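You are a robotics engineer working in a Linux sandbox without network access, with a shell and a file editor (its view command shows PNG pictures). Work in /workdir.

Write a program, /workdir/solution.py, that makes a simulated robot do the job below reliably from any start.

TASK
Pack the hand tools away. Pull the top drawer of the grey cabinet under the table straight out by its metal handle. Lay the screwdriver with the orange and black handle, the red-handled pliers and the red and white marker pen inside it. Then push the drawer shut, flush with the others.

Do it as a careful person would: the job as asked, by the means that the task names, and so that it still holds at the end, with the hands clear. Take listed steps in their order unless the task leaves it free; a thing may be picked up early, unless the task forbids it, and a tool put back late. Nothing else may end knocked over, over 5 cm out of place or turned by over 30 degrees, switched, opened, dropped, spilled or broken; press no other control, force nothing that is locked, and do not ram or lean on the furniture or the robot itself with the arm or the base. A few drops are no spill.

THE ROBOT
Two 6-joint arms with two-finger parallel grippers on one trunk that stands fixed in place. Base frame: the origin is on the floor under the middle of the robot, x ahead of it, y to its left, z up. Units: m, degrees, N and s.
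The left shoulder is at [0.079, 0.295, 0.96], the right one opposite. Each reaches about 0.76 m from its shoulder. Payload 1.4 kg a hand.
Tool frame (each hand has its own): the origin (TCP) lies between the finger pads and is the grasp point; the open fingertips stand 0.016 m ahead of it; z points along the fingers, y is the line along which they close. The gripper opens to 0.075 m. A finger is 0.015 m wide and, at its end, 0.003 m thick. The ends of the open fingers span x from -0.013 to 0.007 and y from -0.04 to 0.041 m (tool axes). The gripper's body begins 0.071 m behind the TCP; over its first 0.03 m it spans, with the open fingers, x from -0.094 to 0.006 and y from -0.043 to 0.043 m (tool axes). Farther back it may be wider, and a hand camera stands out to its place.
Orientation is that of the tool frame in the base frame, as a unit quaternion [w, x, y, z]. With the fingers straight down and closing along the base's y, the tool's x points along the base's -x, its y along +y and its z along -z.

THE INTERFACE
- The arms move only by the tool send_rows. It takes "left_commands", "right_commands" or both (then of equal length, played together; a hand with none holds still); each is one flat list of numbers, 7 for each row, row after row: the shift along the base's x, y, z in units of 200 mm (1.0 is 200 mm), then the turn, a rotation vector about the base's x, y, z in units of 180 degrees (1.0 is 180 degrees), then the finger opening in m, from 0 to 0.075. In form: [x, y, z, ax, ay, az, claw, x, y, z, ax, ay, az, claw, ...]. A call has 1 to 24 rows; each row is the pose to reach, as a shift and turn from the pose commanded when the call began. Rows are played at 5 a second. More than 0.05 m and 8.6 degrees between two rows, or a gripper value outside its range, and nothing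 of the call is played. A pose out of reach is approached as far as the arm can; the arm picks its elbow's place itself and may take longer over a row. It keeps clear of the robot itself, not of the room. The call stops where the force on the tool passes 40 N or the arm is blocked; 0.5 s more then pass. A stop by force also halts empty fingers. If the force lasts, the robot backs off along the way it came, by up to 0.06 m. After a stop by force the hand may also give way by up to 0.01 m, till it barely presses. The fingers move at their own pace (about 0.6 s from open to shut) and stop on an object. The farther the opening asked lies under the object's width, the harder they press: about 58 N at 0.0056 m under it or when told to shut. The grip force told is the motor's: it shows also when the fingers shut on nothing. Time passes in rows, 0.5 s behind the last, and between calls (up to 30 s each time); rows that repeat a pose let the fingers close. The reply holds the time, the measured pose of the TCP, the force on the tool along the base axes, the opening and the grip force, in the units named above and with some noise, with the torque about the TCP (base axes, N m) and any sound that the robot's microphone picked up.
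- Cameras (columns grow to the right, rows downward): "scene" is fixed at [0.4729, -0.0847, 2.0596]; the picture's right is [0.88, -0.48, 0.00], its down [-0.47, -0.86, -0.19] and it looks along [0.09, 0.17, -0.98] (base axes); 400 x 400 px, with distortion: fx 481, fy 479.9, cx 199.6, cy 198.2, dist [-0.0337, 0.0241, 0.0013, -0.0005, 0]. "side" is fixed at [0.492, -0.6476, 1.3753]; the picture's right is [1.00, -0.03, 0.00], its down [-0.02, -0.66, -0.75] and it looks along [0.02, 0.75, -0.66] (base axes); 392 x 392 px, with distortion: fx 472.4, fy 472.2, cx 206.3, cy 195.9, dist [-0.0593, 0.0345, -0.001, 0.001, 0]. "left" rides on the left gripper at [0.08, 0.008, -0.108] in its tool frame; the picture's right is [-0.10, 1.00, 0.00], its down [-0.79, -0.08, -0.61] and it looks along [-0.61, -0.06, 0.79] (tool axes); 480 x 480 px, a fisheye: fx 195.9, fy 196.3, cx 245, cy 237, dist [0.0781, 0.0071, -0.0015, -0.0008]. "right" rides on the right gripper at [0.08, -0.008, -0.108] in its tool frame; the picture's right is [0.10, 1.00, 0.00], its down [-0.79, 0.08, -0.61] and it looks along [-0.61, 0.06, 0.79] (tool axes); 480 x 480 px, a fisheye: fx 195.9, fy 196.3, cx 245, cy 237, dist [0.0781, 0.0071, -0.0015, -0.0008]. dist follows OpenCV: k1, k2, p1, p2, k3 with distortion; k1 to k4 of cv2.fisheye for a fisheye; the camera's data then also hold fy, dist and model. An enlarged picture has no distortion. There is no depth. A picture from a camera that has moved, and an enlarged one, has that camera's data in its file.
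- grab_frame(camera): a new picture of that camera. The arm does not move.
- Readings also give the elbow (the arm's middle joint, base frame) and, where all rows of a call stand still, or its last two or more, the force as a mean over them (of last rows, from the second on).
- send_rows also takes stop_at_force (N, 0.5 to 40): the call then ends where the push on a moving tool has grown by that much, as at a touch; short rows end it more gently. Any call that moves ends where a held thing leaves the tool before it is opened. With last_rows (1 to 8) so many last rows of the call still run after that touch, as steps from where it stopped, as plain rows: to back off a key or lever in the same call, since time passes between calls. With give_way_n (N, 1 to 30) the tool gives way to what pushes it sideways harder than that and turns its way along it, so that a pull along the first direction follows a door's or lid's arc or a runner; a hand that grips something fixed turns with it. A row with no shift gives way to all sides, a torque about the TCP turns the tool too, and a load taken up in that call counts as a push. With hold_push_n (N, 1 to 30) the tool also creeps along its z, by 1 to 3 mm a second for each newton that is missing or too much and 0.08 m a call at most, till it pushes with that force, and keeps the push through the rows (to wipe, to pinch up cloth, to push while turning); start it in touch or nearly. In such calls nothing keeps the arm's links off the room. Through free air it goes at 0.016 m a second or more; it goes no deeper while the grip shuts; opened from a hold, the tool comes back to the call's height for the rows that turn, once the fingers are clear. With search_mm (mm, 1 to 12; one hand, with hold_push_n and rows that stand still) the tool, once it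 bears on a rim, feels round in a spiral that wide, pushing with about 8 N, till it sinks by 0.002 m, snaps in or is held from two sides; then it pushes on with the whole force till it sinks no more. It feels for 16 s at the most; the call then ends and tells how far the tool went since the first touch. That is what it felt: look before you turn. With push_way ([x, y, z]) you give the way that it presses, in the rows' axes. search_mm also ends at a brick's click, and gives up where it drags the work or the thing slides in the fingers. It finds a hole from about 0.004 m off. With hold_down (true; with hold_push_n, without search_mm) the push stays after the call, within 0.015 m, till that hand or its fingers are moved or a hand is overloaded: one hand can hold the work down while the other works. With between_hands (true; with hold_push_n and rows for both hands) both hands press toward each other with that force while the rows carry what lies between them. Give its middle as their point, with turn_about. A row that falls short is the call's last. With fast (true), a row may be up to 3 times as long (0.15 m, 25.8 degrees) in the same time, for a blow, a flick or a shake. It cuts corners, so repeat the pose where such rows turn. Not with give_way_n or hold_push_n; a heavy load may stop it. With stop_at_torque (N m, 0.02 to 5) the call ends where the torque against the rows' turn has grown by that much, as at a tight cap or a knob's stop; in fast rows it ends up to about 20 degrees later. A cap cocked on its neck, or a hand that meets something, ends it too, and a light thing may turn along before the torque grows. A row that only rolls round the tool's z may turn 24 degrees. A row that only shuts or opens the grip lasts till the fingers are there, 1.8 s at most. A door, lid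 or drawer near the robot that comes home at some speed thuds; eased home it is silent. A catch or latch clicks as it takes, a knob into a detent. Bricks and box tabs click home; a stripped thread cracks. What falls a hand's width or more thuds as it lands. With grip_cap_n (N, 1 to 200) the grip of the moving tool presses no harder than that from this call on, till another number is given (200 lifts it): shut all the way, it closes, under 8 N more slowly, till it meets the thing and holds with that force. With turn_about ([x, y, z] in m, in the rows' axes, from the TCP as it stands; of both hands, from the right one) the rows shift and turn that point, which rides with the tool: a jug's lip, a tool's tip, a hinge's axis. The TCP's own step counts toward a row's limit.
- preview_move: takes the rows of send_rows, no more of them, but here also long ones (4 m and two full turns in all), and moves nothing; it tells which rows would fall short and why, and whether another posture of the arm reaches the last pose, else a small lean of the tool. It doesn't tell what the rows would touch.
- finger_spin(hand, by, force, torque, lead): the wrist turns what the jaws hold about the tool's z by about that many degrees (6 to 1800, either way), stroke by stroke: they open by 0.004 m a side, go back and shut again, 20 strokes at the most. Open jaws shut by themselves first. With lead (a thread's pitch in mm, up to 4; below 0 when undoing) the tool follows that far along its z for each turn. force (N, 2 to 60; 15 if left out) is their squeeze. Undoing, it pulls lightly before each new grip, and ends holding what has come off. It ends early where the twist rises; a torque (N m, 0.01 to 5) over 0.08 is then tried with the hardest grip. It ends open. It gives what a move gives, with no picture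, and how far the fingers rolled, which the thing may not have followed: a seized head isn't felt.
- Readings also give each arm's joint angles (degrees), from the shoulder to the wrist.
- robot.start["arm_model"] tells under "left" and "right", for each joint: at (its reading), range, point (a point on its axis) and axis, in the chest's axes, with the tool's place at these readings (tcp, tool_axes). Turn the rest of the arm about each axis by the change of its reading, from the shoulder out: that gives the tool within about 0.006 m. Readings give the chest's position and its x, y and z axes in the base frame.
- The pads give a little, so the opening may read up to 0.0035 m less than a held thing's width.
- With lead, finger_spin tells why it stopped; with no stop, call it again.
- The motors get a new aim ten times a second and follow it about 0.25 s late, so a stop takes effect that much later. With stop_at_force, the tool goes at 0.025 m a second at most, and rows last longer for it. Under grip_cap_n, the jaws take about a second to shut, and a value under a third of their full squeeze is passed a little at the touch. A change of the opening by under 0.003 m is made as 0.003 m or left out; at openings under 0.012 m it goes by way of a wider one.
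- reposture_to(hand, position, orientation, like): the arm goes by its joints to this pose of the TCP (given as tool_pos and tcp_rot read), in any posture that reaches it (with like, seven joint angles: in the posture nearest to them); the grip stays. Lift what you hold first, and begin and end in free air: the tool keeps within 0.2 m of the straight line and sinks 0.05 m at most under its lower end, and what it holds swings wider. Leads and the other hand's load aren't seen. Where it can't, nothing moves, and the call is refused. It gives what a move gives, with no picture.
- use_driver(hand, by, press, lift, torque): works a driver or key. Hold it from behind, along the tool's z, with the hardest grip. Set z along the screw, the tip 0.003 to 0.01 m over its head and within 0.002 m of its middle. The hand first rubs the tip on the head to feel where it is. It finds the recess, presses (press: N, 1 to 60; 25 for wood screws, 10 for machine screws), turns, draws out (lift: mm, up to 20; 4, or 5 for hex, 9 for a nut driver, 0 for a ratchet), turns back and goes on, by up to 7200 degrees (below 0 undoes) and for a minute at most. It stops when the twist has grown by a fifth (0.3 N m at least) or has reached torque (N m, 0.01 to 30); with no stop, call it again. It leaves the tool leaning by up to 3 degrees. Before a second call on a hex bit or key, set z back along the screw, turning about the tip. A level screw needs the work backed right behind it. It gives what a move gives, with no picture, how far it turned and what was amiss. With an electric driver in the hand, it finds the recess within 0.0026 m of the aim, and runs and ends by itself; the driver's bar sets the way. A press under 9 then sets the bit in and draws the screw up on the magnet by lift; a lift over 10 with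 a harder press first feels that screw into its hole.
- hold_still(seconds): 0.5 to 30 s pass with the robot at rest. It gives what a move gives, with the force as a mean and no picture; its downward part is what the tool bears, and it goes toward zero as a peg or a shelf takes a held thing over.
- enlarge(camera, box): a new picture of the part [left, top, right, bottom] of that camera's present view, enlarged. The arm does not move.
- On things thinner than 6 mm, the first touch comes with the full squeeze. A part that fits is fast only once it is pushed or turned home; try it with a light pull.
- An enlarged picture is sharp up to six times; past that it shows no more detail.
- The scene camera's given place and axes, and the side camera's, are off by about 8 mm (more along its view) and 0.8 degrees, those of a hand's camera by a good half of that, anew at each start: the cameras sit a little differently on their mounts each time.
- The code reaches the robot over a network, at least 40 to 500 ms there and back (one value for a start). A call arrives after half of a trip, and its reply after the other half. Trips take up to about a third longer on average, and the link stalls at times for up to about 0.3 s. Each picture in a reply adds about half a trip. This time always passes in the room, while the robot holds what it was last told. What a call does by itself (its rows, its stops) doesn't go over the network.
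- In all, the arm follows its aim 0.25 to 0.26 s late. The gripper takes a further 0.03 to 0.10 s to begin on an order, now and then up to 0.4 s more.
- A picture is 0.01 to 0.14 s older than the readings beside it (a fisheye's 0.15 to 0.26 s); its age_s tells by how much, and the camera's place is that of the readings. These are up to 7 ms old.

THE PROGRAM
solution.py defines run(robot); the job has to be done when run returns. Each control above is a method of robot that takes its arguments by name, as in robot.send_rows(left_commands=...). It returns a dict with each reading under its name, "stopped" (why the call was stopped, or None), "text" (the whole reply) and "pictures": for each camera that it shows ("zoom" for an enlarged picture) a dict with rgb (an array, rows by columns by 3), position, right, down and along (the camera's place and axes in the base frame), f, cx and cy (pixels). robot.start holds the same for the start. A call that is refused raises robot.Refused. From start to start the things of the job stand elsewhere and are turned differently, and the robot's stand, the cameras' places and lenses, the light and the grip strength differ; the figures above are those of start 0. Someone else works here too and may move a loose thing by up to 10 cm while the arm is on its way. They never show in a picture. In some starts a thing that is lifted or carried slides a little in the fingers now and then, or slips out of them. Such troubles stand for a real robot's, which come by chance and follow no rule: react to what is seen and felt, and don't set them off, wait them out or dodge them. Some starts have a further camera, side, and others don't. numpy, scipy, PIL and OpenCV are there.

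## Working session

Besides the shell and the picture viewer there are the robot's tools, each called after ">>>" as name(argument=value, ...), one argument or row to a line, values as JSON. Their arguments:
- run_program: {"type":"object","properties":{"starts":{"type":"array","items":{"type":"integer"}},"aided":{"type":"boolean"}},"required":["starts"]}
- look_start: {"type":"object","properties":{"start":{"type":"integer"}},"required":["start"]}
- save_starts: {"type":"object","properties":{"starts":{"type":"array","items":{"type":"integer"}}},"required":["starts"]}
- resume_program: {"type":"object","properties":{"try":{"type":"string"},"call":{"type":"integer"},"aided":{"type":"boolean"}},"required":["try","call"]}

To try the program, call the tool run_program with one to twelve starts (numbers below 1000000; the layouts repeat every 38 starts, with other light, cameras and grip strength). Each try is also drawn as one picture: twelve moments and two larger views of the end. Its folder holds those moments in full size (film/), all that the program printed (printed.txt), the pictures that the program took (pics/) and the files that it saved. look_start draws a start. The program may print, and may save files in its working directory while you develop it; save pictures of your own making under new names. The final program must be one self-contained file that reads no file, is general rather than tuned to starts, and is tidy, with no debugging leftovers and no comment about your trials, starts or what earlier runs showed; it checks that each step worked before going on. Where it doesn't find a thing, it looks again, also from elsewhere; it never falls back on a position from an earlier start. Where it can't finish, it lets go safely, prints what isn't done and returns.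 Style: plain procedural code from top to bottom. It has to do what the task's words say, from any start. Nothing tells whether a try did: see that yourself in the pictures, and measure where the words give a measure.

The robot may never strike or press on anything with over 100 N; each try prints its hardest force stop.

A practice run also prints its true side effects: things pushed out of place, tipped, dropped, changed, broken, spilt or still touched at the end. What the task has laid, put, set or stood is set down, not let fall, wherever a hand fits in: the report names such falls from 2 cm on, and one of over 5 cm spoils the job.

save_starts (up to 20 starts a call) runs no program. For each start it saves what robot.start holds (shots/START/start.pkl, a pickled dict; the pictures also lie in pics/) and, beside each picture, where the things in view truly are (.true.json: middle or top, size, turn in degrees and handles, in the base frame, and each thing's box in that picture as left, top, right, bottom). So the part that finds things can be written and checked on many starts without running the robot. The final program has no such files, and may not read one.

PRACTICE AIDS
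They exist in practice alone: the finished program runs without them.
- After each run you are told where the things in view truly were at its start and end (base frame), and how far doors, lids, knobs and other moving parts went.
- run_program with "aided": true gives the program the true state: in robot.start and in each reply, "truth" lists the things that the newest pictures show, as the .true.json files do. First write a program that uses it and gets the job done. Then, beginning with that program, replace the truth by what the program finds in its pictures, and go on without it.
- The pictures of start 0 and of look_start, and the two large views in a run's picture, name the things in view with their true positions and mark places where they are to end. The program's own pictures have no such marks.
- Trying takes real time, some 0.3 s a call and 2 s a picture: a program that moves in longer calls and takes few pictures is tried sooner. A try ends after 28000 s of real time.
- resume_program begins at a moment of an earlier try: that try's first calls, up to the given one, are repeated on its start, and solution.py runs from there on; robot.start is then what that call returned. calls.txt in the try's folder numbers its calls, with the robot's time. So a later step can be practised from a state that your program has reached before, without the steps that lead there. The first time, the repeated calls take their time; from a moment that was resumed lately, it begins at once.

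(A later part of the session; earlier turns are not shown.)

```bash
cd /workdir && cat src/a_head.py src/d_plan.py
```

```text
"""Packs the screwdriver, the pliers and the marker pen into the cabinet's top drawer.

Lengths are in metres and angles in degrees. A tool's place is (x, y, yaw) of its middle. The
cabinet's frame has its origin on the floor under the shut top handle; its axes point out along
the runners, across the front, and up.
"""
from itertools import product
from types import SimpleNamespace

import cv2
import numpy as np
from scipy import ndimage
from scipy.spatial import cKDTree
from scipy.spatial.transform import Rotation

UP = np.array([0.0, 0.0, 1.0])
SIDE = {"left": 1, "right": -1}

# Furniture.
TABLE_Z = 0.76
TABLE_LIP = 0.013        # the table's edge overhangs the shut handle by this
HANDLE_Z = 0.552
HANDLE_OUT = 0.042       # from a drawer's front to the middle of its bar
FRONT_THICK = 0.018
FRONT_HALF = 0.117
FRONT_TOP_Z = 0.598
DRAWER_PITCH = 0.096
DRAWER_TRAVEL = 0.315
DRAWER_HALF = 0.10
DRAWER_DEEP = 0.342
DRAWER_FLOOR_Z = 0.516
DRAWER_WALL_Z = 0.586

# Tools, drawn from above as strokes (x0, y0, x1, y1, half width, colour); x runs along the tool.
RED, ORANGE, WHITE = (165, 45, 45), (210, 115, 62), (205, 195, 185)
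BLACK, CHROME, STEEL = (58, 52, 48), (95, 84, 70), (135, 127, 118)
WOOD, DRAWER_GREY = (160, 128, 88), (48, 45, 41)
STROKES = {
    "screwdriver": [(-0.100, 0, -0.080, 0, 0.015, ORANGE), (-0.080, 0, -0.045, 0, 0.016, BLACK),
                    (-0.045, 0, -0.021, 0, 0.014, BLACK), (-0.021, 0, 0.002, 0, 0.012, ORANGE),
                    (0.002, 0, 0.089, 0, 0.003, CHROME), (0.089, 0, 0.101, 0, 0.003, BLACK)],
    "pliers": [(-0.086, 0.020, -0.025, 0.020, 0.007, RED), (-0.026, 0.020, 0.017, 0.014, 0.007, RED),
               (-0.086, -0.020, -0.025, -0.020, 0.007, RED), (-0.026, -0.020, 0.017, -0.014, 0.007, RED),
               (0.025, 0, 0.066, 0, 0.012, STEEL), (0.066, 0, 0.086, 0, 0.009, STEEL)],
    "marker": [(-0.0675, 0, -0.059, 0, 0.009, RED), (-0.059, 0, 0.018, 0, 0.009, WHITE),
               (0.018, 0, 0.0675, 0, 0.009, RED)],
}
HALF_HEIGHT = {"screwdriver": 0.016, "pliers": 0.008, "marker": 0.009}
ANCHOR = {"screwdriver": (-0.01, 0), "pliers": (-0.03, 0.02), "marker": (0.04, 0)}    # a red or orange spot
HINGE_X = {"pliers": 0.036}
SURE_MATCH = {"screwdriver": 0.5, "pliers": 0.5, "marker": 0.6}    # beyond what other things score
FAIR_MATCH = 0.47        # enough for a tool that is known to lie close by
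TINT_WEIGHTS = np.float32([1, 1, 0.3])

# Where a tool may be gripped: (x, y, slope of the gripped part, width, finger opening, cost).
GRIP_SPOTS = {
    "screwdriver": [(x, 0, 0, width, 0.07, cost)
                    for x, width, cost in ((-0.05, 0.031, 0.0), (-0.035, 0.028, 0.1), (-0.065, 0.031, 0.2))],
    "pliers": [(-0.005, 0, 0, 0.048, 0.075, 0.0), (-0.03, 0, 0, 0.054, 0.075, 0.5)]
    + [(x, side * y, side * slope, 0.015, 0.04, cost) for side in (-1, 1)
       for x, y, slope, cost in ((-0.015, 0.0185, -0.12, 1.0), (-0.04, 0.02, -0.02, 1.3), (-0.065, 0.02, 0, 2.0))],
    "marker": [(x, 0, 0, 0.018, 0.055, (x / 0.04) ** 2 + (x / 0.044) ** 6) for x in np.linspace(-0.054, 0.054, 9)],
}
LANES = {"screwdriver": 0.045, "pliers": 0.035, "marker": 0.0}    # wished distance from the drawer's middle
RELAY_COST, AWKWARD_COST = 3.0, 12.0
SETBACK_COSTS = np.array([0.3, 0.3, 0.6, 0, 0])    # for sharing hand, flip, spot, lean or pitch with a failed grip
GRIP_STAGES = (5, 12, 25, 200)    # newtons; a sudden grip would jerk the tool against its neighbours
LET_GO = 0.012           # the fingers open by this much to let go

# An arm's joints are its swing, shoulder and elbow, and its wrist's pitch, yaw and roll.
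ARM_BASE = np.array([0.06, 0.3, 0.96])
SHOULDER_OUT, UPPER_ARM, ELBOW_OFFSET, FOREARM, WRIST = 0.02, 0.264, 0.06, 0.245, 0.074
WRIST_TO_TCP = np.array([0.044, 0.0, 0.1663])
LONGEST_CHORD = 0.509    # from shoulder to wrist, with the elbow still bent
LOWEST = np.array([-140, -60, 2, -86, -86, -116])
HIGHEST = np.array([140, 116, 172, 86, 86, 116])
PARKED = {"left": (80, 15, 90, 75, 0, 0), "right": (-90, 15, 90, 75, 0, 0)}
FINGERS_DOWN = np.diag([-1.0, 1.0, -1.0, 1.0])
FINGERTIP = 0.016
HAND_CAMERA = (0.08, 0.0, -0.108)

# A hand's shape, as balls (x, y, z, radius) in its tool frame; a finger's y counts from its pad.
FINGER_BALLS = np.array([(0, 0.004, -0.003, 0.006), (-0.022, 0.006, -0.018, 0.008), (-0.003, 0.009, -0.025, 0.009),
                         (-0.006, 0.014, -0.052, 0.014), (-0.048, 0.009, -0.042, 0.01), (-0.086, 0.004, -0.054, 0.009)])
BODY_BALLS = np.array([(x, y, -0.076, 0.015) for x in (-0.083, -0.005) for y in (-0.032, 0.032)]
                      + [(-0.044, 0, -0.11, 0.03), (-0.044, 0, -0.166, 0.035), (0.04, 0, -0.11, 0.01),
                         (0.084, 0, -0.114, 0.016)])
ROBOT_BOXES = np.array([[(-0.1, -0.445, 0.775), (0.18, 0.445, 0.895)], [(-0.1, -0.1, 0.0), (0.1, 0.1, 0.8)]])
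FINGER_OUTLINE = np.array([(0.006, 0.0192, -0.04), (0.006, 0.0074, -0.012), (0.006, 0.0024, 0.016),
                           (0.006, 0.0007, 0.016), (-0.007, 0.0007, 0.016), (-0.0336, 0.0007, -0.02)])
FINGER_ROOT = np.array([(0.006, 0.029, -0.055), (-0.03, 0.029, -0.07), (-0.094, 0, -0.05)])

SLOW, STEADY, BRISK = 0.012, 0.02, 0.032    # metres to a row
CARRY_HEIGHT = 0.078
HIGH_LOOK, LOW_LOOK = 0.13, 0.05


# ---------------------------------------------------------------- planning

def grid(*axes):
    """Every combination of the given values, as one flat array for each axis."""
    return [axis.ravel() for axis in np.meshgrid(*axes)]


def clutter_room(job, middles, radii):
    """Free room between each ball and the loose things that are not being handled."""
    return np.minimum(job.clutter.query(middles, distance_upper_bound=0.07)[0], 1) - radii


def strain(job, hand, poses, opening):
    """The cost of lowering a hand to each pose; infinite where it cannot go."""
    joints, reached = joints_for(hand, poses)
    joints, costs = joints[reached], np.full(len(poses), np.inf)
    middles, radii = body_balls(hand, joints, opening)
    room = np.minimum(clearance(job, middles, radii), clearance(job, middles + 0.04 * UP, radii))
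    below_table = poses[reached, 2, 3] < TABLE_Z
    free = np.delete(room, [0, len(FINGER_BALLS)], 1).min(1) > 0.001    # only the fingertips may touch
    costs[reached] = (np.where(free, crowding(room, 0.02), np.inf)
                      + 6 * crowding(room[:, 2 * len(FINGER_BALLS):], 0.028) * below_table
                      + crowding(clutter_room(job, middles, radii), 0.012)
                      + 0.5 * crowding(np.minimum(joints - LOWEST, HIGHEST - joints), 12)
                      + 2 * crowding(joints[:, 2:3], 65) + 6 * crowding(joints[:, 2:3], 38))
    return costs


def possible_grips(job, tool, place):
    """All ways in which either hand can grip a tool that lies at a place, the cheapest first.

    A grip's hold is the hand's pose in the tool's frame. Its laying is the same for setting down:
    pliers that are held by one handle go with the other one raised, so that they do not swing open.
    """
    spots, half = np.array(GRIP_SPOTS[tool.name]), HALF_HEIGHT[tool.name]
    edges = [splayed(tool.name, spots[:, :2] + spots[:, 3:4] * [0, side], tool.splay)[:, 1] for side in (-0.5, 0.5)]
    spots[:, 2] += np.sign(spots[:, 1]) * tool.splay
    spots[:, 1], spots[:, 3] = np.mean(edges, axis=0), edges[1] - edges[0]
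    index, flip, lean, pitch = grid(range(len(spots)), (0, 180), range(-40, 41, 5), range(-20, 46, 5))
    x, y, slope, width, opening, costs = spots[index].T
    holds = pose_of(x, y, half, flip + np.degrees(np.arctan(slope)), lean, pitch) @ FINGERS_DOWN
    rise_x, rise_y, rise_z = np.abs(holds[:, 2, :3]).T
    holds = holds @ pose_of(0, 0, (half - 0.0055 * rise_x - width / 2 * rise_y) / rise_z - FINGERTIP)
    handle = np.sign(y.round(3))
    layings = pose_of(x, y, half, 0, -12 * handle) @ pose_of(-x, -y, -half) @ holds
    uneven = width * rise_y / half
    propped = np.maximum(rise_y - 0.35, 0) * (holds[:, 1, 2] * handle > 0)    # a finger rests on the other handle
    eye_x, eye_y, eye_z = moved(holds, [HAND_CAMERA])[:, 0].T
    grazing = np.maximum(np.hypot(eye_x, eye_y) / (eye_z + LOW_LOOK) - 1.8, 0)
    costs += (pitch / 45) ** 2 + 2.5 * uneven ** 2 + 0.5 * uneven + 30 * propped + 6 * grazing
    costs[(uneven > 1.35) | (opening - width < 0.02)] = np.inf
    grips = []
    for hand in SIDE:
        traits = np.stack(np.broadcast_arrays(SIDE[hand], flip, index, lean, pitch), -1)
        total = costs + sum((traits == failed) @ SETBACK_COSTS for failed in job.setbacks[tool.name])
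        for value in set(opening):
            total[opening == value] += strain(job, hand, place @ holds[opening == value], value)
        grips += [SimpleNamespace(hand=hand, hold=holds[i], laying=layings[i], width=width[i], opening=opening[i],
                                  cost=total[i], traits=traits[i], shallow=uneven[i] > 1)
                  for i in np.flatnonzero(np.isfinite(total))]
    return sorted(grips, key=lambda grip: grip.cost)


def resting_places(job, name, relay):
    """Where a tool may be laid, and the cost of each: in the drawer or, as a relay, on the table before it."""
    balls = load_balls(name)
    out, across, yaw = grid(np.arange(0, 0.2, 0.02), np.linspace(-0.05, 0.05, 11), range(0, 360, 15))
    places = pose_of(out, across, DRAWER_FLOOR_Z, yaw)
    middles = moved(places, balls[:, :3])
    room = box_distance(middles, furniture_boxes(job.pulled)[2:]) - balls[:, 3]
    fits = (room.min(1) > 0.008) & (middles[..., 0].min(1) > -HANDLE_OUT)
    costs = crowding(room, 0.03) + 4 * out + ((abs(across) - LANES[name]) / 0.03) ** 2 * (LANES[name] > 0)
    costs += 60 * LANES[name] * np.sin(np.radians(yaw)) ** 2

    def cramped(spots):
        return crowding(clutter_room(job, moved(spots, balls[:, :3]), balls[:, 3]), 0.015)

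    places = job.cabinet @ places[fits]
    costs = costs[fits] + cramped(places)
    if not relay:
        return places, costs
    inward, across, yaw = grid((0, 0.03, 0.06), np.arange(-0.3, 0.16, 0.03), range(0, 360, 15))
    stops = job.cabinet @ pose_of(TABLE_LIP + balls[:, 0].min() - inward, across, TABLE_Z, yaw)
    stretch = np.linalg.norm(stops[:, :2, 3] - ARM_BASE[:2] * [1, SIDE["right"]], axis=1)
    stop_costs = RELAY_COST + 20 * (stretch - stretch.min()) + 2 * np.sin(np.radians(yaw)) ** 2 + cramped(stops)
    return np.vstack([places, stops]), np.r_[costs, costs.min() + stop_costs]


def plan_transfer(job, tool, relay, former=None):
    """The cheapest grip together with a goal at which to lay the tool, or None if it is out of reach.

    Distances are seen only roughly, so a tool that seems just too far is taken to lie a little nearer.
    A shallow grip may not last, so it had better not carry the tool beyond the table's edge.
    """
    goals, goal_costs = resting_places(job, tool.name, relay)
    in_drawer = goals[:, 2, 3] < FRONT_TOP_Z
    best, least = None, np.inf
    for nearer in (0, 0.01, 0.02, 0.035, 0.06):
        for grip in possible_grips(job, tool, shifted(tool.place, -nearer * tool.place[:3, 3] * [1, 1, 0])):
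            changes = 0 if former is None else (grip.traits != former.traits).sum()
            totals = grip.cost + 0.3 * changes + 200 * nearer + goal_costs + 6 * grip.shallow * in_drawer
            hopeful = totals < least
            if hopeful.any():
                totals[hopeful] += strain(job, grip.hand, goals[hopeful] @ grip.laying, grip.width + LET_GO)
            if totals.min() < least:
                best, least = grip, totals.min()
                best.goal = goals[totals.argmin()]
        if least < AWKWARD_COST:
            break
    return best
```

```bash
cd /workdir && cat src/e_move.py && python3 -c "
from PIL import Image
import glob
fs=['198_scene','202_left','205_left','216_left','233_scene','237_left','240_left','251_left','276_scene']
W=Image.new('RGB',(480*3,480*3))
for i,f in enumerate(fs):
    W.paste(Image.open(f'runs/045_start406/pics/{f}.png').convert('RGB').resize((480,480)),((i%3)*480,(i//3)*480))
W.save('/tmp/m406.png')
"
```

```text
# ---------------------------------------------------------------- moving

def read_pose(job, hand):
    pose = pose_of(*job.reading[f"{hand}_tool_pos"])
    pose[:3, :3] = Rotation.from_quat(np.roll(job.reading[f"{hand}_tcp_rot"], -1)).as_matrix()
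    return pose


def tcp_of(job, hand):
    return np.array(job.reading[f"{hand}_tool_pos"])


def gap_of(job, hand):
    return job.reading[f"{hand}_finger_gap"]


def support(job, hand):
    """The upward force on a hand."""
    return job.reading[f"{hand}_force"][2]


def holding(job, hand):
    return job.opening[hand] == 0 and gap_of(job, hand) > 0.004


def shifted(pose, shift):
    return pose_of(*shift) @ pose


def turn_between(start, end):
    """Rotation vector, in degrees about the base's axes, from one pose to another."""
    return Rotation.from_matrix(end[..., :3, :3] @ np.swapaxes(start[..., :3, :3], -1, -2)).as_rotvec(degrees=True)


def evened(hand, path, step):
    """A path of joint angles, spaced anew so that the hand goes at most a step or 6 degrees at a time."""
    poses = pose_at(hand, path)
    lengths = np.maximum(np.linalg.norm(np.diff(poses[:, :3, 3], axis=0), axis=1) / step,
                         np.linalg.norm(turn_between(poses[:-1], poses[1:]), axis=1) / 6)
    gone = np.r_[0, np.cumsum(lengths + 1e-9)]
    marks = np.linspace(0, gone[-1], int(gone[-1]) + 2)
    return np.stack([np.interp(marks, gone, joint) for joint in path.T], -1)


def play(job, hand, path, step, rest=0, **options):
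    """Takes a hand along a path of joint angles and lets it rest for some rows. False if it was stopped."""
    poses = pose_at(hand, np.vstack([evened(hand, path, step)[1:]] + [path[-1]] * rest))
    for part in np.split(poses, range(24, len(poses), 24)):
        rows = np.c_[(part - job.aim[hand])[:, :3, 3] / 0.2, turn_between(job.aim[hand], part) / 180,
                     np.full(len(part), job.opening[hand])]
        job.reading = job.robot.send_rows(**{f"{hand}_commands": rows.ravel().tolist()}, **options)
        if job.reading["stopped"] or "out of reach" in job.reading["text"]:
            job.aim[hand] = read_pose(job, hand)
            return False
        job.aim[hand] = part[-1]
    return True


def straight_path(hand, start, end):
    """Joint angles along a straight line, the hand turning the way round that its wrist allows."""
    shares, turn, paths = np.linspace(0, 1, 40)[:, None], turn_between(start, end), []
    angle = np.linalg.norm(turn)
    for way_round in [turn, turn * (1 - 360 / angle)] if angle > 60 else [turn]:
        poses = start + shares[..., None] * (end - start)
        poses[:, :3, :3] = Rotation.from_rotvec(shares * way_round, degrees=True).as_matrix() @ start[:3, :3]
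        paths.append(joints_for(hand, poses)[0])
    return min(paths, key=lambda path: abs(np.diff(path, axis=0)).max())


def reach(job, hand, pose, step=SLOW, **options):
    return play(job, hand, straight_path(hand, job.aim[hand], pose), step, **options)


def nudge(job, hand, shift, **options):
    return reach(job, hand, shifted(job.aim[hand], shift), **options)


def set_fingers(job, hand, opening, **options):
    job.opening[hand] = min(opening, 0.075)
    return reach(job, hand, job.aim[hand], rest=5, **options)


def release(job, hand, opening):
    """Opens a hand where it rests. It first stops pressing, since it would skid as its fingers move."""
    reach(job, hand, read_pose(job, hand))
    set_fingers(job, hand, opening)


def settle(job, hand, pose):
    """Goes gently to a pose, and aims past it while friction keeps the hand off it. False if it meets something."""
    free = reach(job, hand, pose, stop_at_force=20)
    for _ in range(3):
        miss = pose[:3, 3] - tcp_of(job, hand)
        if free and np.linalg.norm(miss) > 0.003:
            free = nudge(job, hand, np.clip(miss, -0.005, 0.005))
    return free


def cleared(job, hand, path, load):
    """Bends a path of joint angles away from whatever it passes closely, leaving its ends in place."""
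    path = evened(hand, path, 0.012)
    index = np.arange(len(path))[:, None]
    freedom = np.minimum(1, np.minimum(index, index[::-1]) / 5)
    probes = np.vstack([np.zeros(6), 0.2 * np.eye(6)])
    for _ in range(60):
        costs = crowding(clearance(job, *body_balls(hand, path[:, None] + probes, job.opening[hand], load)), 0.03)
        slope = np.clip((costs[:, 1:] - costs[:, :1]) / 0.2, -1, 1)
        path = np.clip(path - 0.5 * freedom * ndimage.gaussian_filter1d(slope * freedom, 2, axis=0), LOWEST, HIGHEST)
        path = joints_for(hand, pose_at(hand, path))[0]
    room = clearance(job, *body_balls(hand, path, job.opening[hand], load)).min(1)
    if room.min() < min(0, room[0], room[-1]) - 0.01:
        raise RuntimeError(f"the {hand} arm has no clear way")
    return path


def bend_elbow(job, hand):
    """Draws in an arm whose elbow has been pushed past straight, where rows cannot bend it again."""
    joints = np.array(job.reading[f"{hand}_joint angles"])
    if joints[3] < 16:
        position = 0.8 * tcp_of(job, hand) + 0.2 * ARM_BASE * [1, SIDE[hand], 1] + 0.03 * UP
        job.reading = job.robot.reposture_to(hand=hand, position=position.tolist(),
                                             orientation=job.reading[f"{hand}_tcp_rot"],
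                                             like=(joints + [0, -25, 0, 50, -25, 0, 0]).tolist())
        job.aim[hand] = read_pose(job, hand)


def follow(job, hand, path, step, load=()):
    """Goes along a cleared path, and on again if stopped on the way. Ends early if the load is lost."""
    for _ in range(3):
        path = cleared(job, hand, path, load)
        if play(job, hand, path, step) or (load and not holding(job, hand)):
            return
        bend_elbow(job, hand)
        now = joints_for(hand, job.aim[hand])[0]
        ahead = min(abs(path - now).max(1).argmin() + 4, len(path) - 1)
        path = np.vstack([np.linspace(now, path[ahead], 20), path[ahead:]])
    raise RuntimeError(f"the {hand} arm is blocked")


def travel(job, hand, *poses):
    """Swings an empty hand through the poses by its joints."""
    corners = joints_for(hand, np.array([job.aim[hand], *poses]))[0]
    follow(job, hand, np.vstack([np.linspace(start, end, 60) for start, end in zip(corners, corners[1:])]), BRISK)


def carry(job, hand, load, *poses):
    """Takes a hand through the poses along straight lines, as long as it holds its load."""
    if holding(job, hand):
        legs = [straight_path(hand, start, end) for start, end in zip([job.aim[hand], *poses], poses)]
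        follow(job, hand, np.vstack(legs), STEADY, [load])


def park(job, hand):
    """Takes a hand to its own side, out of the other's way and out of the cameras' view."""
    pose = pose_at(hand, PARKED[hand])
    if not np.allclose(job.aim[hand], pose, atol=0.005):
        travel(job, hand, shifted(job.aim[hand], UP * np.clip(0.9 - job.aim[hand][2, 3], 0, 0.1)), pose)


def feel_down(job, hand, goal, way):
    """Lowers a hand along a way through the goal until it bears on something.

    The force readings are much friction, so a touch is told mainly by the hand's no longer sinking.
    Gives the height over the goal at which it came to rest.
    """
    drift = (job.aim[hand][:3, 3] - tcp_of(job, hand)) * [0.7, 0.7, 0]
    reach(job, hand, shifted(goal, drift - 0.025 * way))
    stalls = 0
    for _ in range(16):
        if "forearm" in job.reading["text"]:    # it has met the table's edge
            goal, stalls = shifted(goal, 0.015 * job.cabinet[:3, 0]), 0
            nudge(job, hand, 0.015 * job.cabinet[:3, 0])
        miss = goal[:3, 3] - tcp_of(job, hand)
        steering = np.clip(0.6 * (miss - way * miss[2] / way[2]), -0.004, 0.004)
        before = tcp_of(job, hand)[2]
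        nudge(job, hand, -0.005 * UP if stalls else 0.005 * way / -way[2] + steering)
        stalls = stalls + 1 if before - tcp_of(job, hand)[2] < 0.002 else 0
        if stalls >= (2 if before - goal[2, 3] < 0.012 else 4) or (stalls and support(job, hand) > 9):
            break
    return tcp_of(job, hand)[2] - goal[2, 3]


def bear_lightly(job, hand):
    """Makes a hand that is in touch press firmly enough to stay down, yet leave its fingers free to slide."""
    for _ in range(5):
        if not 4.5 < support(job, hand) < 8.5:
            nudge(job, hand, 0.003 * np.sign(support(job, hand) - 6) * UP)
```

View /tmp/m406.png

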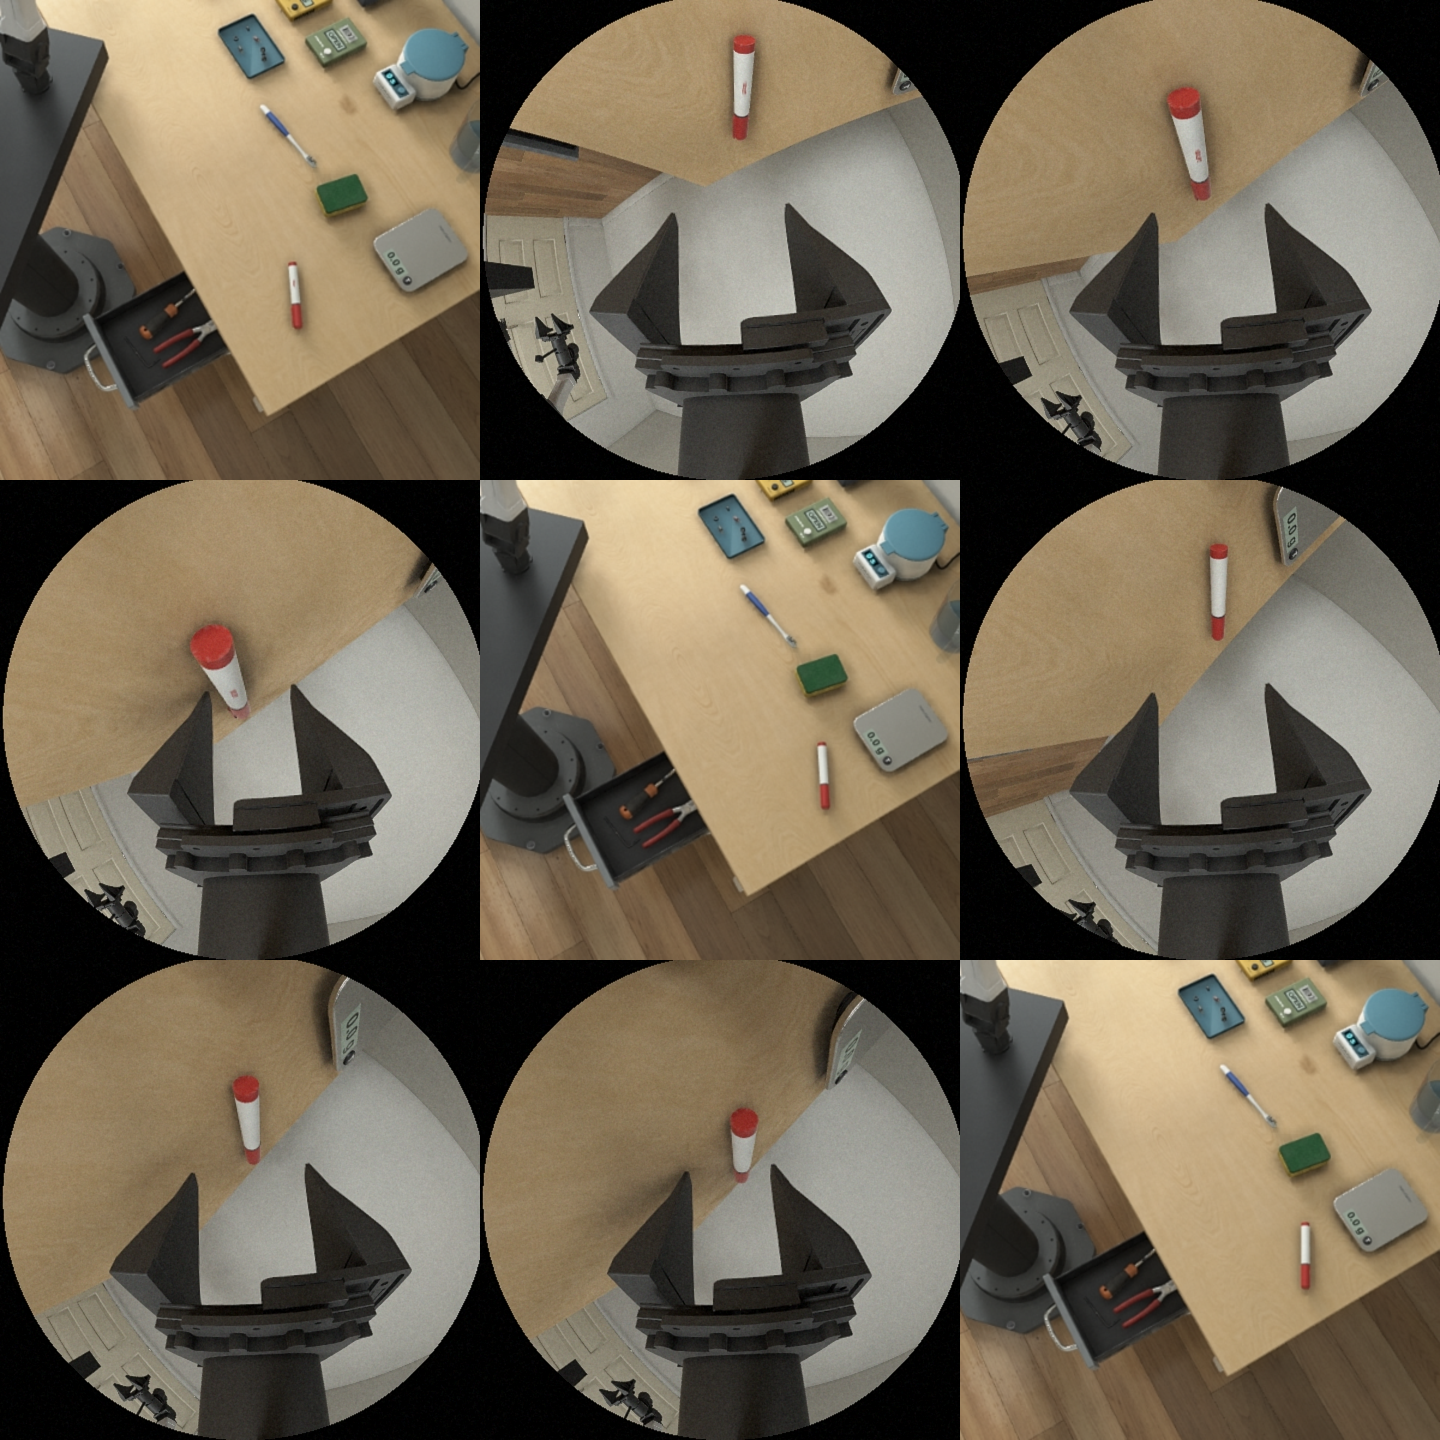

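```bash
cd /workdir && cat src/z_dev.py; cat build.sh cl.sh lg.sh ev.sh; ls
```

```text
# ---- dev wrapper
import pickle as _pk, time as _tm, traceback as _tb
np.set_printoptions(precision=1, suppress=True, linewidth=220)
_D = SimpleNamespace(n=0, truth={}, job=None, name=None, plan=None)
_EXTRA = True
_N = {'screwdriver': 'cross screwdriver', 'pliers': 'pliers', 'marker': 'marker pen'}
def _log(*a):
    with open('log.txt', 'a') as f: print(*a, file=f)
def _fmt(v):
    if isinstance(v, np.ndarray) and v.shape == (4, 4):
        return f"<{v[0,3]:.3f},{v[1,3]:.3f},{v[2,3]:.3f},{np.degrees(np.arctan2(v[1,0],v[0,0])):.0f}>"
    if isinstance(v, SimpleNamespace):
        if hasattr(v, 'robot'): _D.job = v; return ''
        if hasattr(v, 'hold'): return f"[{v.hand} {' '.join(str(k) for k in v.traits[1:])} {v.cost:.1f} goal{_fmt(np.linalg.inv(_D.job.cabinet)@v.goal)}]"
        if hasattr(v, 'splay'): return f'{v.name[:3]} {v.score:.2f}' + (f' sp{v.splay:.2f}' if v.name == 'pliers' else '')
        return 'ns'
    if isinstance(v, dict): return 'pic'
    if isinstance(v, (tuple, list)): return '(' + ' '.join(_fmt(x) for x in v) + ')'
    if isinstance(v, (float, np.floating)): return f'{v:.3f}'
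    if isinstance(v, np.ndarray): return _fmt(v.tolist()) if v.size <= 6 else 'arr'
    return str(v)
class _Spy:
    def __init__(s, r): s.r = r; s.start = r.start; s.Refused = r.Refused; s.note(r.start)
    def note(s, r):
        for t in r.get('truth', []):
            o = _D.truth.get(t['name']); _D.truth[t['name']] = t
            if o and t['name'] in ('cross screwdriver','pliers','marker pen','hex key','sponge','parts brush') and 'centre' in t and _D.job and (min(_D.job.opening.values()) > 0 or (t['name'] != _N.get(_D.name) and _D.plan)) and np.linalg.norm(np.subtract(t['centre'], o['centre'])) > 0.008:
                _log('## moved', _D.n, t['name'], np.subtract(t['centre'], o['centre']) * 1000, t.get('yaw', 0) - o.get('yaw', 0))
    def __getattr__(s, k):
        def f(**kw):
            r = getattr(s.r, k)(**kw); _D.n += 1; s.note(r)
            if k == 'send_rows':
                h = 'left' if 'left_commands' in kw else 'right'; rows = np.reshape(kw[h + '_commands'], (-1, 7))
                aim = _D.job.aim[h][:3, 3] + rows[-1, :3] * .2; p = np.array(r[h + '_tool_pos'])
                extra = {a: b for a, b in r.items() if a not in s.start and 'mean' not in a and 'allow' not in a and a != 'stops so far'}
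                _log(f"      .{_D.n} {h[0]}{len(rows)} t{r['clock']}", p * 1000, 'lag', (p - aim) * 1000, 'rot', turn_between(_D.job.aim[h], _read_pose(SimpleNamespace(reading=r), h)) - rows[-1, 3:6] * 180, 'F', np.array(r[h + '_force']), 'gap', r[h + '_finger_gap'], r[h + '_grip_force'], np.delete(r[h + '_joint angles'], 2).round().astype(int))
                t = _D.truth.get(_N.get(_D.name))
                if t and rows[-1, 6] == 0 and _D.plan and _D.plan.hand == h:
                    e = _read_pose(SimpleNamespace(reading=r), h) @ np.linalg.inv(_D.plan.hold)
                    _log('      .  inhand', moved(np.linalg.inv(e), [t['centre']])[0] * 1000, round((t.get('yaw', 0) - np.degrees(np.arctan2(e[1, 0], e[0, 0])) + 180) % 360 - 180), t.get('tilt'))
                if r['stopped'] or extra: _log('!!', _D.n, '/'.join(f.name for f in _tb.extract_stack()[-9:-2] if f.name != 'f'), str(r['stopped'] or extra)[:70])
            return r
        return f
def _true(n):
    t = _D.truth.get(n)
    return _fmt(np.linalg.inv(_D.truth['H']) @ pose_of(*t['centre'], t.get('yaw', 0))) + f"t{t.get('tilt')}" if t and 'H' in _D.truth else ''
def _wrap(name):
    g = globals()[name]
    def f(*a, **kw):
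        if name == 'pack_tool': _D.name = a[1]
        if name == 'pick_up': _D.plan = a[2]
        if name == 'shut_drawer': _D.plan = None; _log('IN', *[_true(n) for n in (*_N.values(), 'hex key')], _D.truth.get('top drawer', {}).get('now'))
        r = g(*a, **kw); more = ''
        if name == 'lay_down': more = 'TRUE' + _true(_N[a[1].name])
        if name == 'look':
            _pk.dump(dict(pic=r, reading=_D.job.reading, truth=dict(_D.truth), cabinet=_D.job.cabinet, pulled=_D.job.pulled), open(f'p{_D.n:03d}_{a[1]}.pkl', 'wb')); _D.cam = a[1]; return r
        if name == 'find_tool':
            t = _D.truth.get(_N[a[1]]); more = _D.cam[0] + ('D' if r.place[2, 3] < .6 else '') + (' ERR' + _fmt(np.linalg.inv(pose_of(*t['centre'], t.get('yaw', 0))) @ r.place) if t else _fmt(r.place))
        if name == 'find_cabinet' and 'H' in _D.truth: more = 'ERR' + _fmt(np.linalg.inv(_D.truth['H']) @ r[0])
        if name == 'open_drawer': more = _fmt(_D.job.pulled) + f" true {_D.truth.get('top drawer', {}).get('now')}"
        if name == 'push_home': more = _fmt(in_cabinet(a[0], tcp_of(a[0], 'right')))
        _log(_D.n, name, _fmt(r), more); return r
    globals()[name] = f
for _n in ('look find_tool find_cabinet find_drawer find_mount find_table_edge plan_transfer feel_down still_there pick_up lay_down pack_tool open_drawer shut_drawer push_home').split():
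    if _n in globals(): _wrap(_n)
_read_pose = read_pose
def read_pose(job, hand):
    _D.job = job; return _read_pose(job, hand)
_run = run
def run(robot):
    spy = _Spy(robot); t = _tm.process_time()
    if 'top drawer' in _D.truth: _D.truth['H'] = pose_of(*_D.truth['top drawer']['handles'][0][:2], 0, -135)
    try: _run(spy)
    except Exception: _log(_tb.format_exc()); print(_tb.format_exc()[-400:])
    _log('cpu', round(_tm.process_time() - t), 'calls', _D.n)
#!/bin/bash
cd /workdir; cat src/[a-y]*.py > sol_dev.py
if [ "$1" = final ]; then grep -v '#DBG' sol_dev.py > solution.py; else cat sol_dev.py src/z_dev.py > solution.py; fi
python3 -m py_compile solution.py
#!/bin/bash
# cl.sh run start from to : per-call lines
awk -v a=$3 -v b=$4 '/^      \.[0-9]/{n=substr($1,2)+0;p=(n>=a&&n<=b);if(p)printf "\n%s",$0;next} /inhand/{if(p)printf " %s",$0}END{print ""}' runs/$1_start$2/log.txt | sed 's/\([0-9]\)\.[0-9]\?\([] ]\)/\1\2/g; s/  */ /g; s/\[ /[/g; s/ \]/]/g; s/ t[0-9]* / /; s/\. inhand/ih/'
#!/bin/bash
# lg.sh run start.. : short log
r=$1; shift
for s in "$@"; do echo "== $s $(cat runs/${r}_start$s/printed.txt | grep -v 'three tools')"; grep -v '^      \.\|find_mount\|find_table_edge\|pack_tool\|^  \|Traceback\|^cpu' runs/${r}_start$s/log.txt | sed 's/find_tool //;s/^[0-9]* plan_transfer/  /;s/0\.760,//;s/0\.516,//;s/lay_down/lay/;s/find_cabinet (<[^>]*>/cab (/;s/\([^0-9]\)0\./\1./g;s/goal//;s/ERR//;s/left/L/;s/right/R/;s/^[0-9]* feel_down/  fd/;s/^[0-9]* pick_up/  pick/' | awk '/^  /{printf "%s",$0;next}{printf "\n%s",$0}END{print ""}' | sed 's/  */ /g' | cut -c1-220; done
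#!/bin/bash
# unusual events of a run
for d in runs/$1_start*; do echo "== ${d#*start} $(grep -c find_cabinet $d/log.txt)cab $(grep -c pick_up $d/log.txt)pick $(grep '^IN' $d/log.txt | sed 's/0\././g;s/,\.5[0-9]*,/,/g;s/t[0-9]*//g') $(grep push_home $d/log.txt | grep -v '!!'| cut -d' ' -f3-)"; grep -E '^!!|False|## moved|Error' $d/log.txt | grep -v "push_home.*click" | awk -F'[][]' '/moved/{split($2,a," "); if (a[1]*a[1]+a[2]*a[2]+a[3]*a[3]<400) next} {print "   " $0}' | sed 's/  */ /g;s/0\././g' | cut -c1-150; done
__pycache__
build.sh
cam.py
cl.sh
ed.py
ev.sh
exp
final_v1.py
final_v2.py
final_v3.py
grid.py
ik.py
kin.py
lg.sh
mk.sh
mock.py
mont.py
ov.py
pics
pk.py
runs
shots
sol_dev.py
solution.py
src
src_012
src_bak_024
src_v3
start0
summ.py
t1.py
t10.py
t11.py
t12.py
t13.py
t14.py
t15.py
t16.py
t17.py
t18.py
t19.py
t2.py
t20.py
t21.py
t22.py
t23.py
t24.py
t25.py
t26.py
t27.py
t28.py
t29.py
t3.py
t30.py
t31.py
t32.py
t33.py
t34.py
t35.py
t36.py
t37.py
t38.py
t39.py
t4.py
t40.py
t41.py
t42.py
t43.py
t44.py
t5.py
t6.py
t7.py
t8.py
t9.py
v
```

```bash
cd /workdir && ./build.sh && tail -3 solution.py
```

```text
    try: _run(spy)
    except Exception: _log(_tb.format_exc()); print(_tb.format_exc()[-400:])
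    _log('cpu', round(_tm.process_time() - t), 'calls', _D.n)
```

>>> run_program(
  starts=[406],
  aided=true,
)

```text
start 406: the program ran to its end; ended at 566 s after 271 calls; force stops 0; side effects: none; picture: runs/046_start406/film.png
truly, at the start (base frame, m): top drawer middle [0.621, 0.097, 0.537], slid to 0.0 (shut 0.0, open 0.315); cross screwdriver middle [0.469, 0.233, 0.775], turned -167.0 degrees; pliers middle [0.748, 0.436, 0.768], turned -41.0 degrees; marker pen middle [0.692, 0.022, 0.769], turned -71.0 degrees; parts brush middle [0.594, 0.368, 0.768], turned -37.0 degrees; scorched armature middle [0.436, 0.552, 0.768], turned -53.0 degrees; rear wheelset middle [0.49, 0.554, 0.769], turned -70.0 degrees; split tyre middle [0.417, 0.58, 0.767], turned -45.0 degrees; parts tray middle [0.456, 0.569, 0.767], turned -45.0 degrees; sponge middle [0.735, 0.255, 0.776]; motor armature middle [0.465, 0.59, 0.768], turned -25.0 degrees
truly, at the end (base frame, m): top drawer middle [0.621, 0.097, 0.537], slid to 0.0001 (shut 0.0, open 0.315); cross screwdriver middle [0.647, 0.187, 0.531], turned 49.0 degrees; pliers middle [0.702, 0.117, 0.523], turned 49.0 degrees; marker pen middle [0.68, 0.185, 0.523], turned 48.0 degrees; parts box lid middle [0.27, 0.763, 0.786], turned to 6.8 degrees (shut 0.0, open 172.0); parts box middle [0.27, 0.761, 0.77], turned -45.0 degrees; slot car chassis middle [0.284, 0.757, 0.771], turned -45.0 degrees; parts tray middle [0.456, 0.569, 0.767], turned -45.0 degrees; rear wheelset middle [0.49, 0.554, 0.769], turned -70.0 degrees
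truly, parts that move: top drawer slides from 0 (shut) to 315 (open) mm: 0 at the start, 0 to 305.1 on the way, 0.1 at the end; parts box lid turns from 0 (shut) to 172 (open) degrees: 6.8 at the start, 6.8 to 6.8 on the way, 6.8 at the end; second drawer slides from 0 (shut) to 315 (open) mm: 0 at the start, 0 to 0 on the way, 0 at the end; third drawer slides from 0 (shut) to 315 (open) mm: 0 at the start, 0 to 0 on the way, 0 at the end; fourth drawer slides from 0 (shut) to 315 (open) mm: 0 at the start, 0 to 0 on the way, 0 at the end; armature tester button slides from 0 (shut) to 3 (open) mm: -0 at the start, -0 to -0 on the way, -0 at the end; cleaner start button slides from 0 (shut) to 3 (open) mm: -0 at the start, -0 to -0 on the way, -0 at the end; bench scale tare button slides from 0 (shut) to 2 (open) mm: -0 at the start, -0 to -0 on the way, -0 at the end
The three tools are in the drawer, and it is shut.
```

```bash
cd /workdir && ./lg.sh 046 406; ./ev.sh 046
```

```text
== 406 

7 cab ( .652) <.001,-.007,.001,-1>
10 cab ( .810) <.001,-.007,.005,-1>
20 open_drawer None .309 true .3051
22 scr .63 s <.010,-.008,-.015,-1> [L 180 0 5 10 .4 <.080,-.040,-165>] 
25 scr .78 l <-.005,-.004,-.015,-4> [L 180 0 5 10 .4 <.080,-.040,-165>] 
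28 scr .79 l <-.003,-.004,-.015,-3> fd -.000 
40 scr .76 l <-.000,-.003,-.015,-4>
40 still_there True pick True 
53 find_drawer .013 fd .003 
66 lay True TRUE<.065,-.044,.531,-168>t0
72 scr .71 rD <.009,.007,-.015,-4>
75 pli .77 sp.00 s <-.017,.003,-.008,0> [L 0 3 20 35 4.1 <-.086,-.150,165>] 
78 pli .85 sp.01 l <.004,.014,-.008,-2> [L 0 3 30 35 5.7 <-.086,-.210,165>] 
81 pli .87 sp.03 l <.006,.011,-.008,-2> fd .007 
91 pli .76 sp.00 l <-.011,.007,-.008,-1>
91 still_there True pick True fd .008 
112 lay True TRUE<-.080,-.202,.768,166>t1
115 pli .70 sp.00 s <-.013,.023,-.008,0> [R 0 0 0 35 .9 <.060,.030,180>] 
119 pli .84 sp.01 r <.009,.024,-.008,-2> [R 0 0 0 35 1.2 <.060,.030,180>] 
122 pli .85 sp.01 r <.009,.019,-.008,-2> fd .009 
133 pli .80 sp.00 r <-.007,.017,-.008,-2>
133 still_there True pick True 
147 find_drawer -.007 fd .005 
158 lay True TRUE<.072,.044,.523,-176>t1
161 pli .73 sp.00 rD <.006,.018,-.007,-3>
164 mar .80 s <-.009,-.013,-.009,-1> [L 0 3 15 45 3.1 <-.070,-.120,180>] 
168 mar .83 l <.010,.008,-.009,-3> [L 0 3 30 40 5.7 <-.070,-.180,180>] 
171 mar .81 l <.012,.003,-.009,-3> fd .010 
181 mar .52 l <-.013,.002,-.009,-2>
181 still_there True 
## moved 184 marker pen [28. 9. .] .0 pick True fd .009 
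204 lay True TRUE<-.063,-.183,.769,-176>t179
207 mar .71 s <-.005,.016,-.009,-2> [L 0 4 -10 25 1.1 <.040,-.010,180>] 
210 mar .84 l <.002,-.001,-.009,-3> [L 0 4 -10 25 1.1 <.040,-.010,180>] 
213 mar .85 l <-.001,-.000,-.009,-3> fd .004 
224 mar .83 l <-.008,.000,-.009,-3>
224 still_there True pick True 
238 find_drawer -.007 fd .002 
## moved 251 marker pen [-7. 6. -1.] 1.0
252 lay True TRUE<.040,-.020,.523,-177>t145
258 mar .75 rD <.012,.008,-.007,-2>
IN <.062,-.045,.531,-176>t0 <.072,.044,.523,-176>t1 <.040,-.020,.523,-177>t145 <.181,-.000,.518,100>t0 .3015
!! 265 run/shut_drawer/push_home/nudge/reach {'heard': 'click'}
268 push_home True (-.026 .074 .572)
269 shut_drawer True 
== 406 2cab 5pick IN <.062,-.045,-176> <.072,.044,-176> <.040,-.020,-177> <.181,-.000,100> .3015 True (-0.026 0.074 0.572)
 ## moved 184 marker pen [28. 9. .] .0
```

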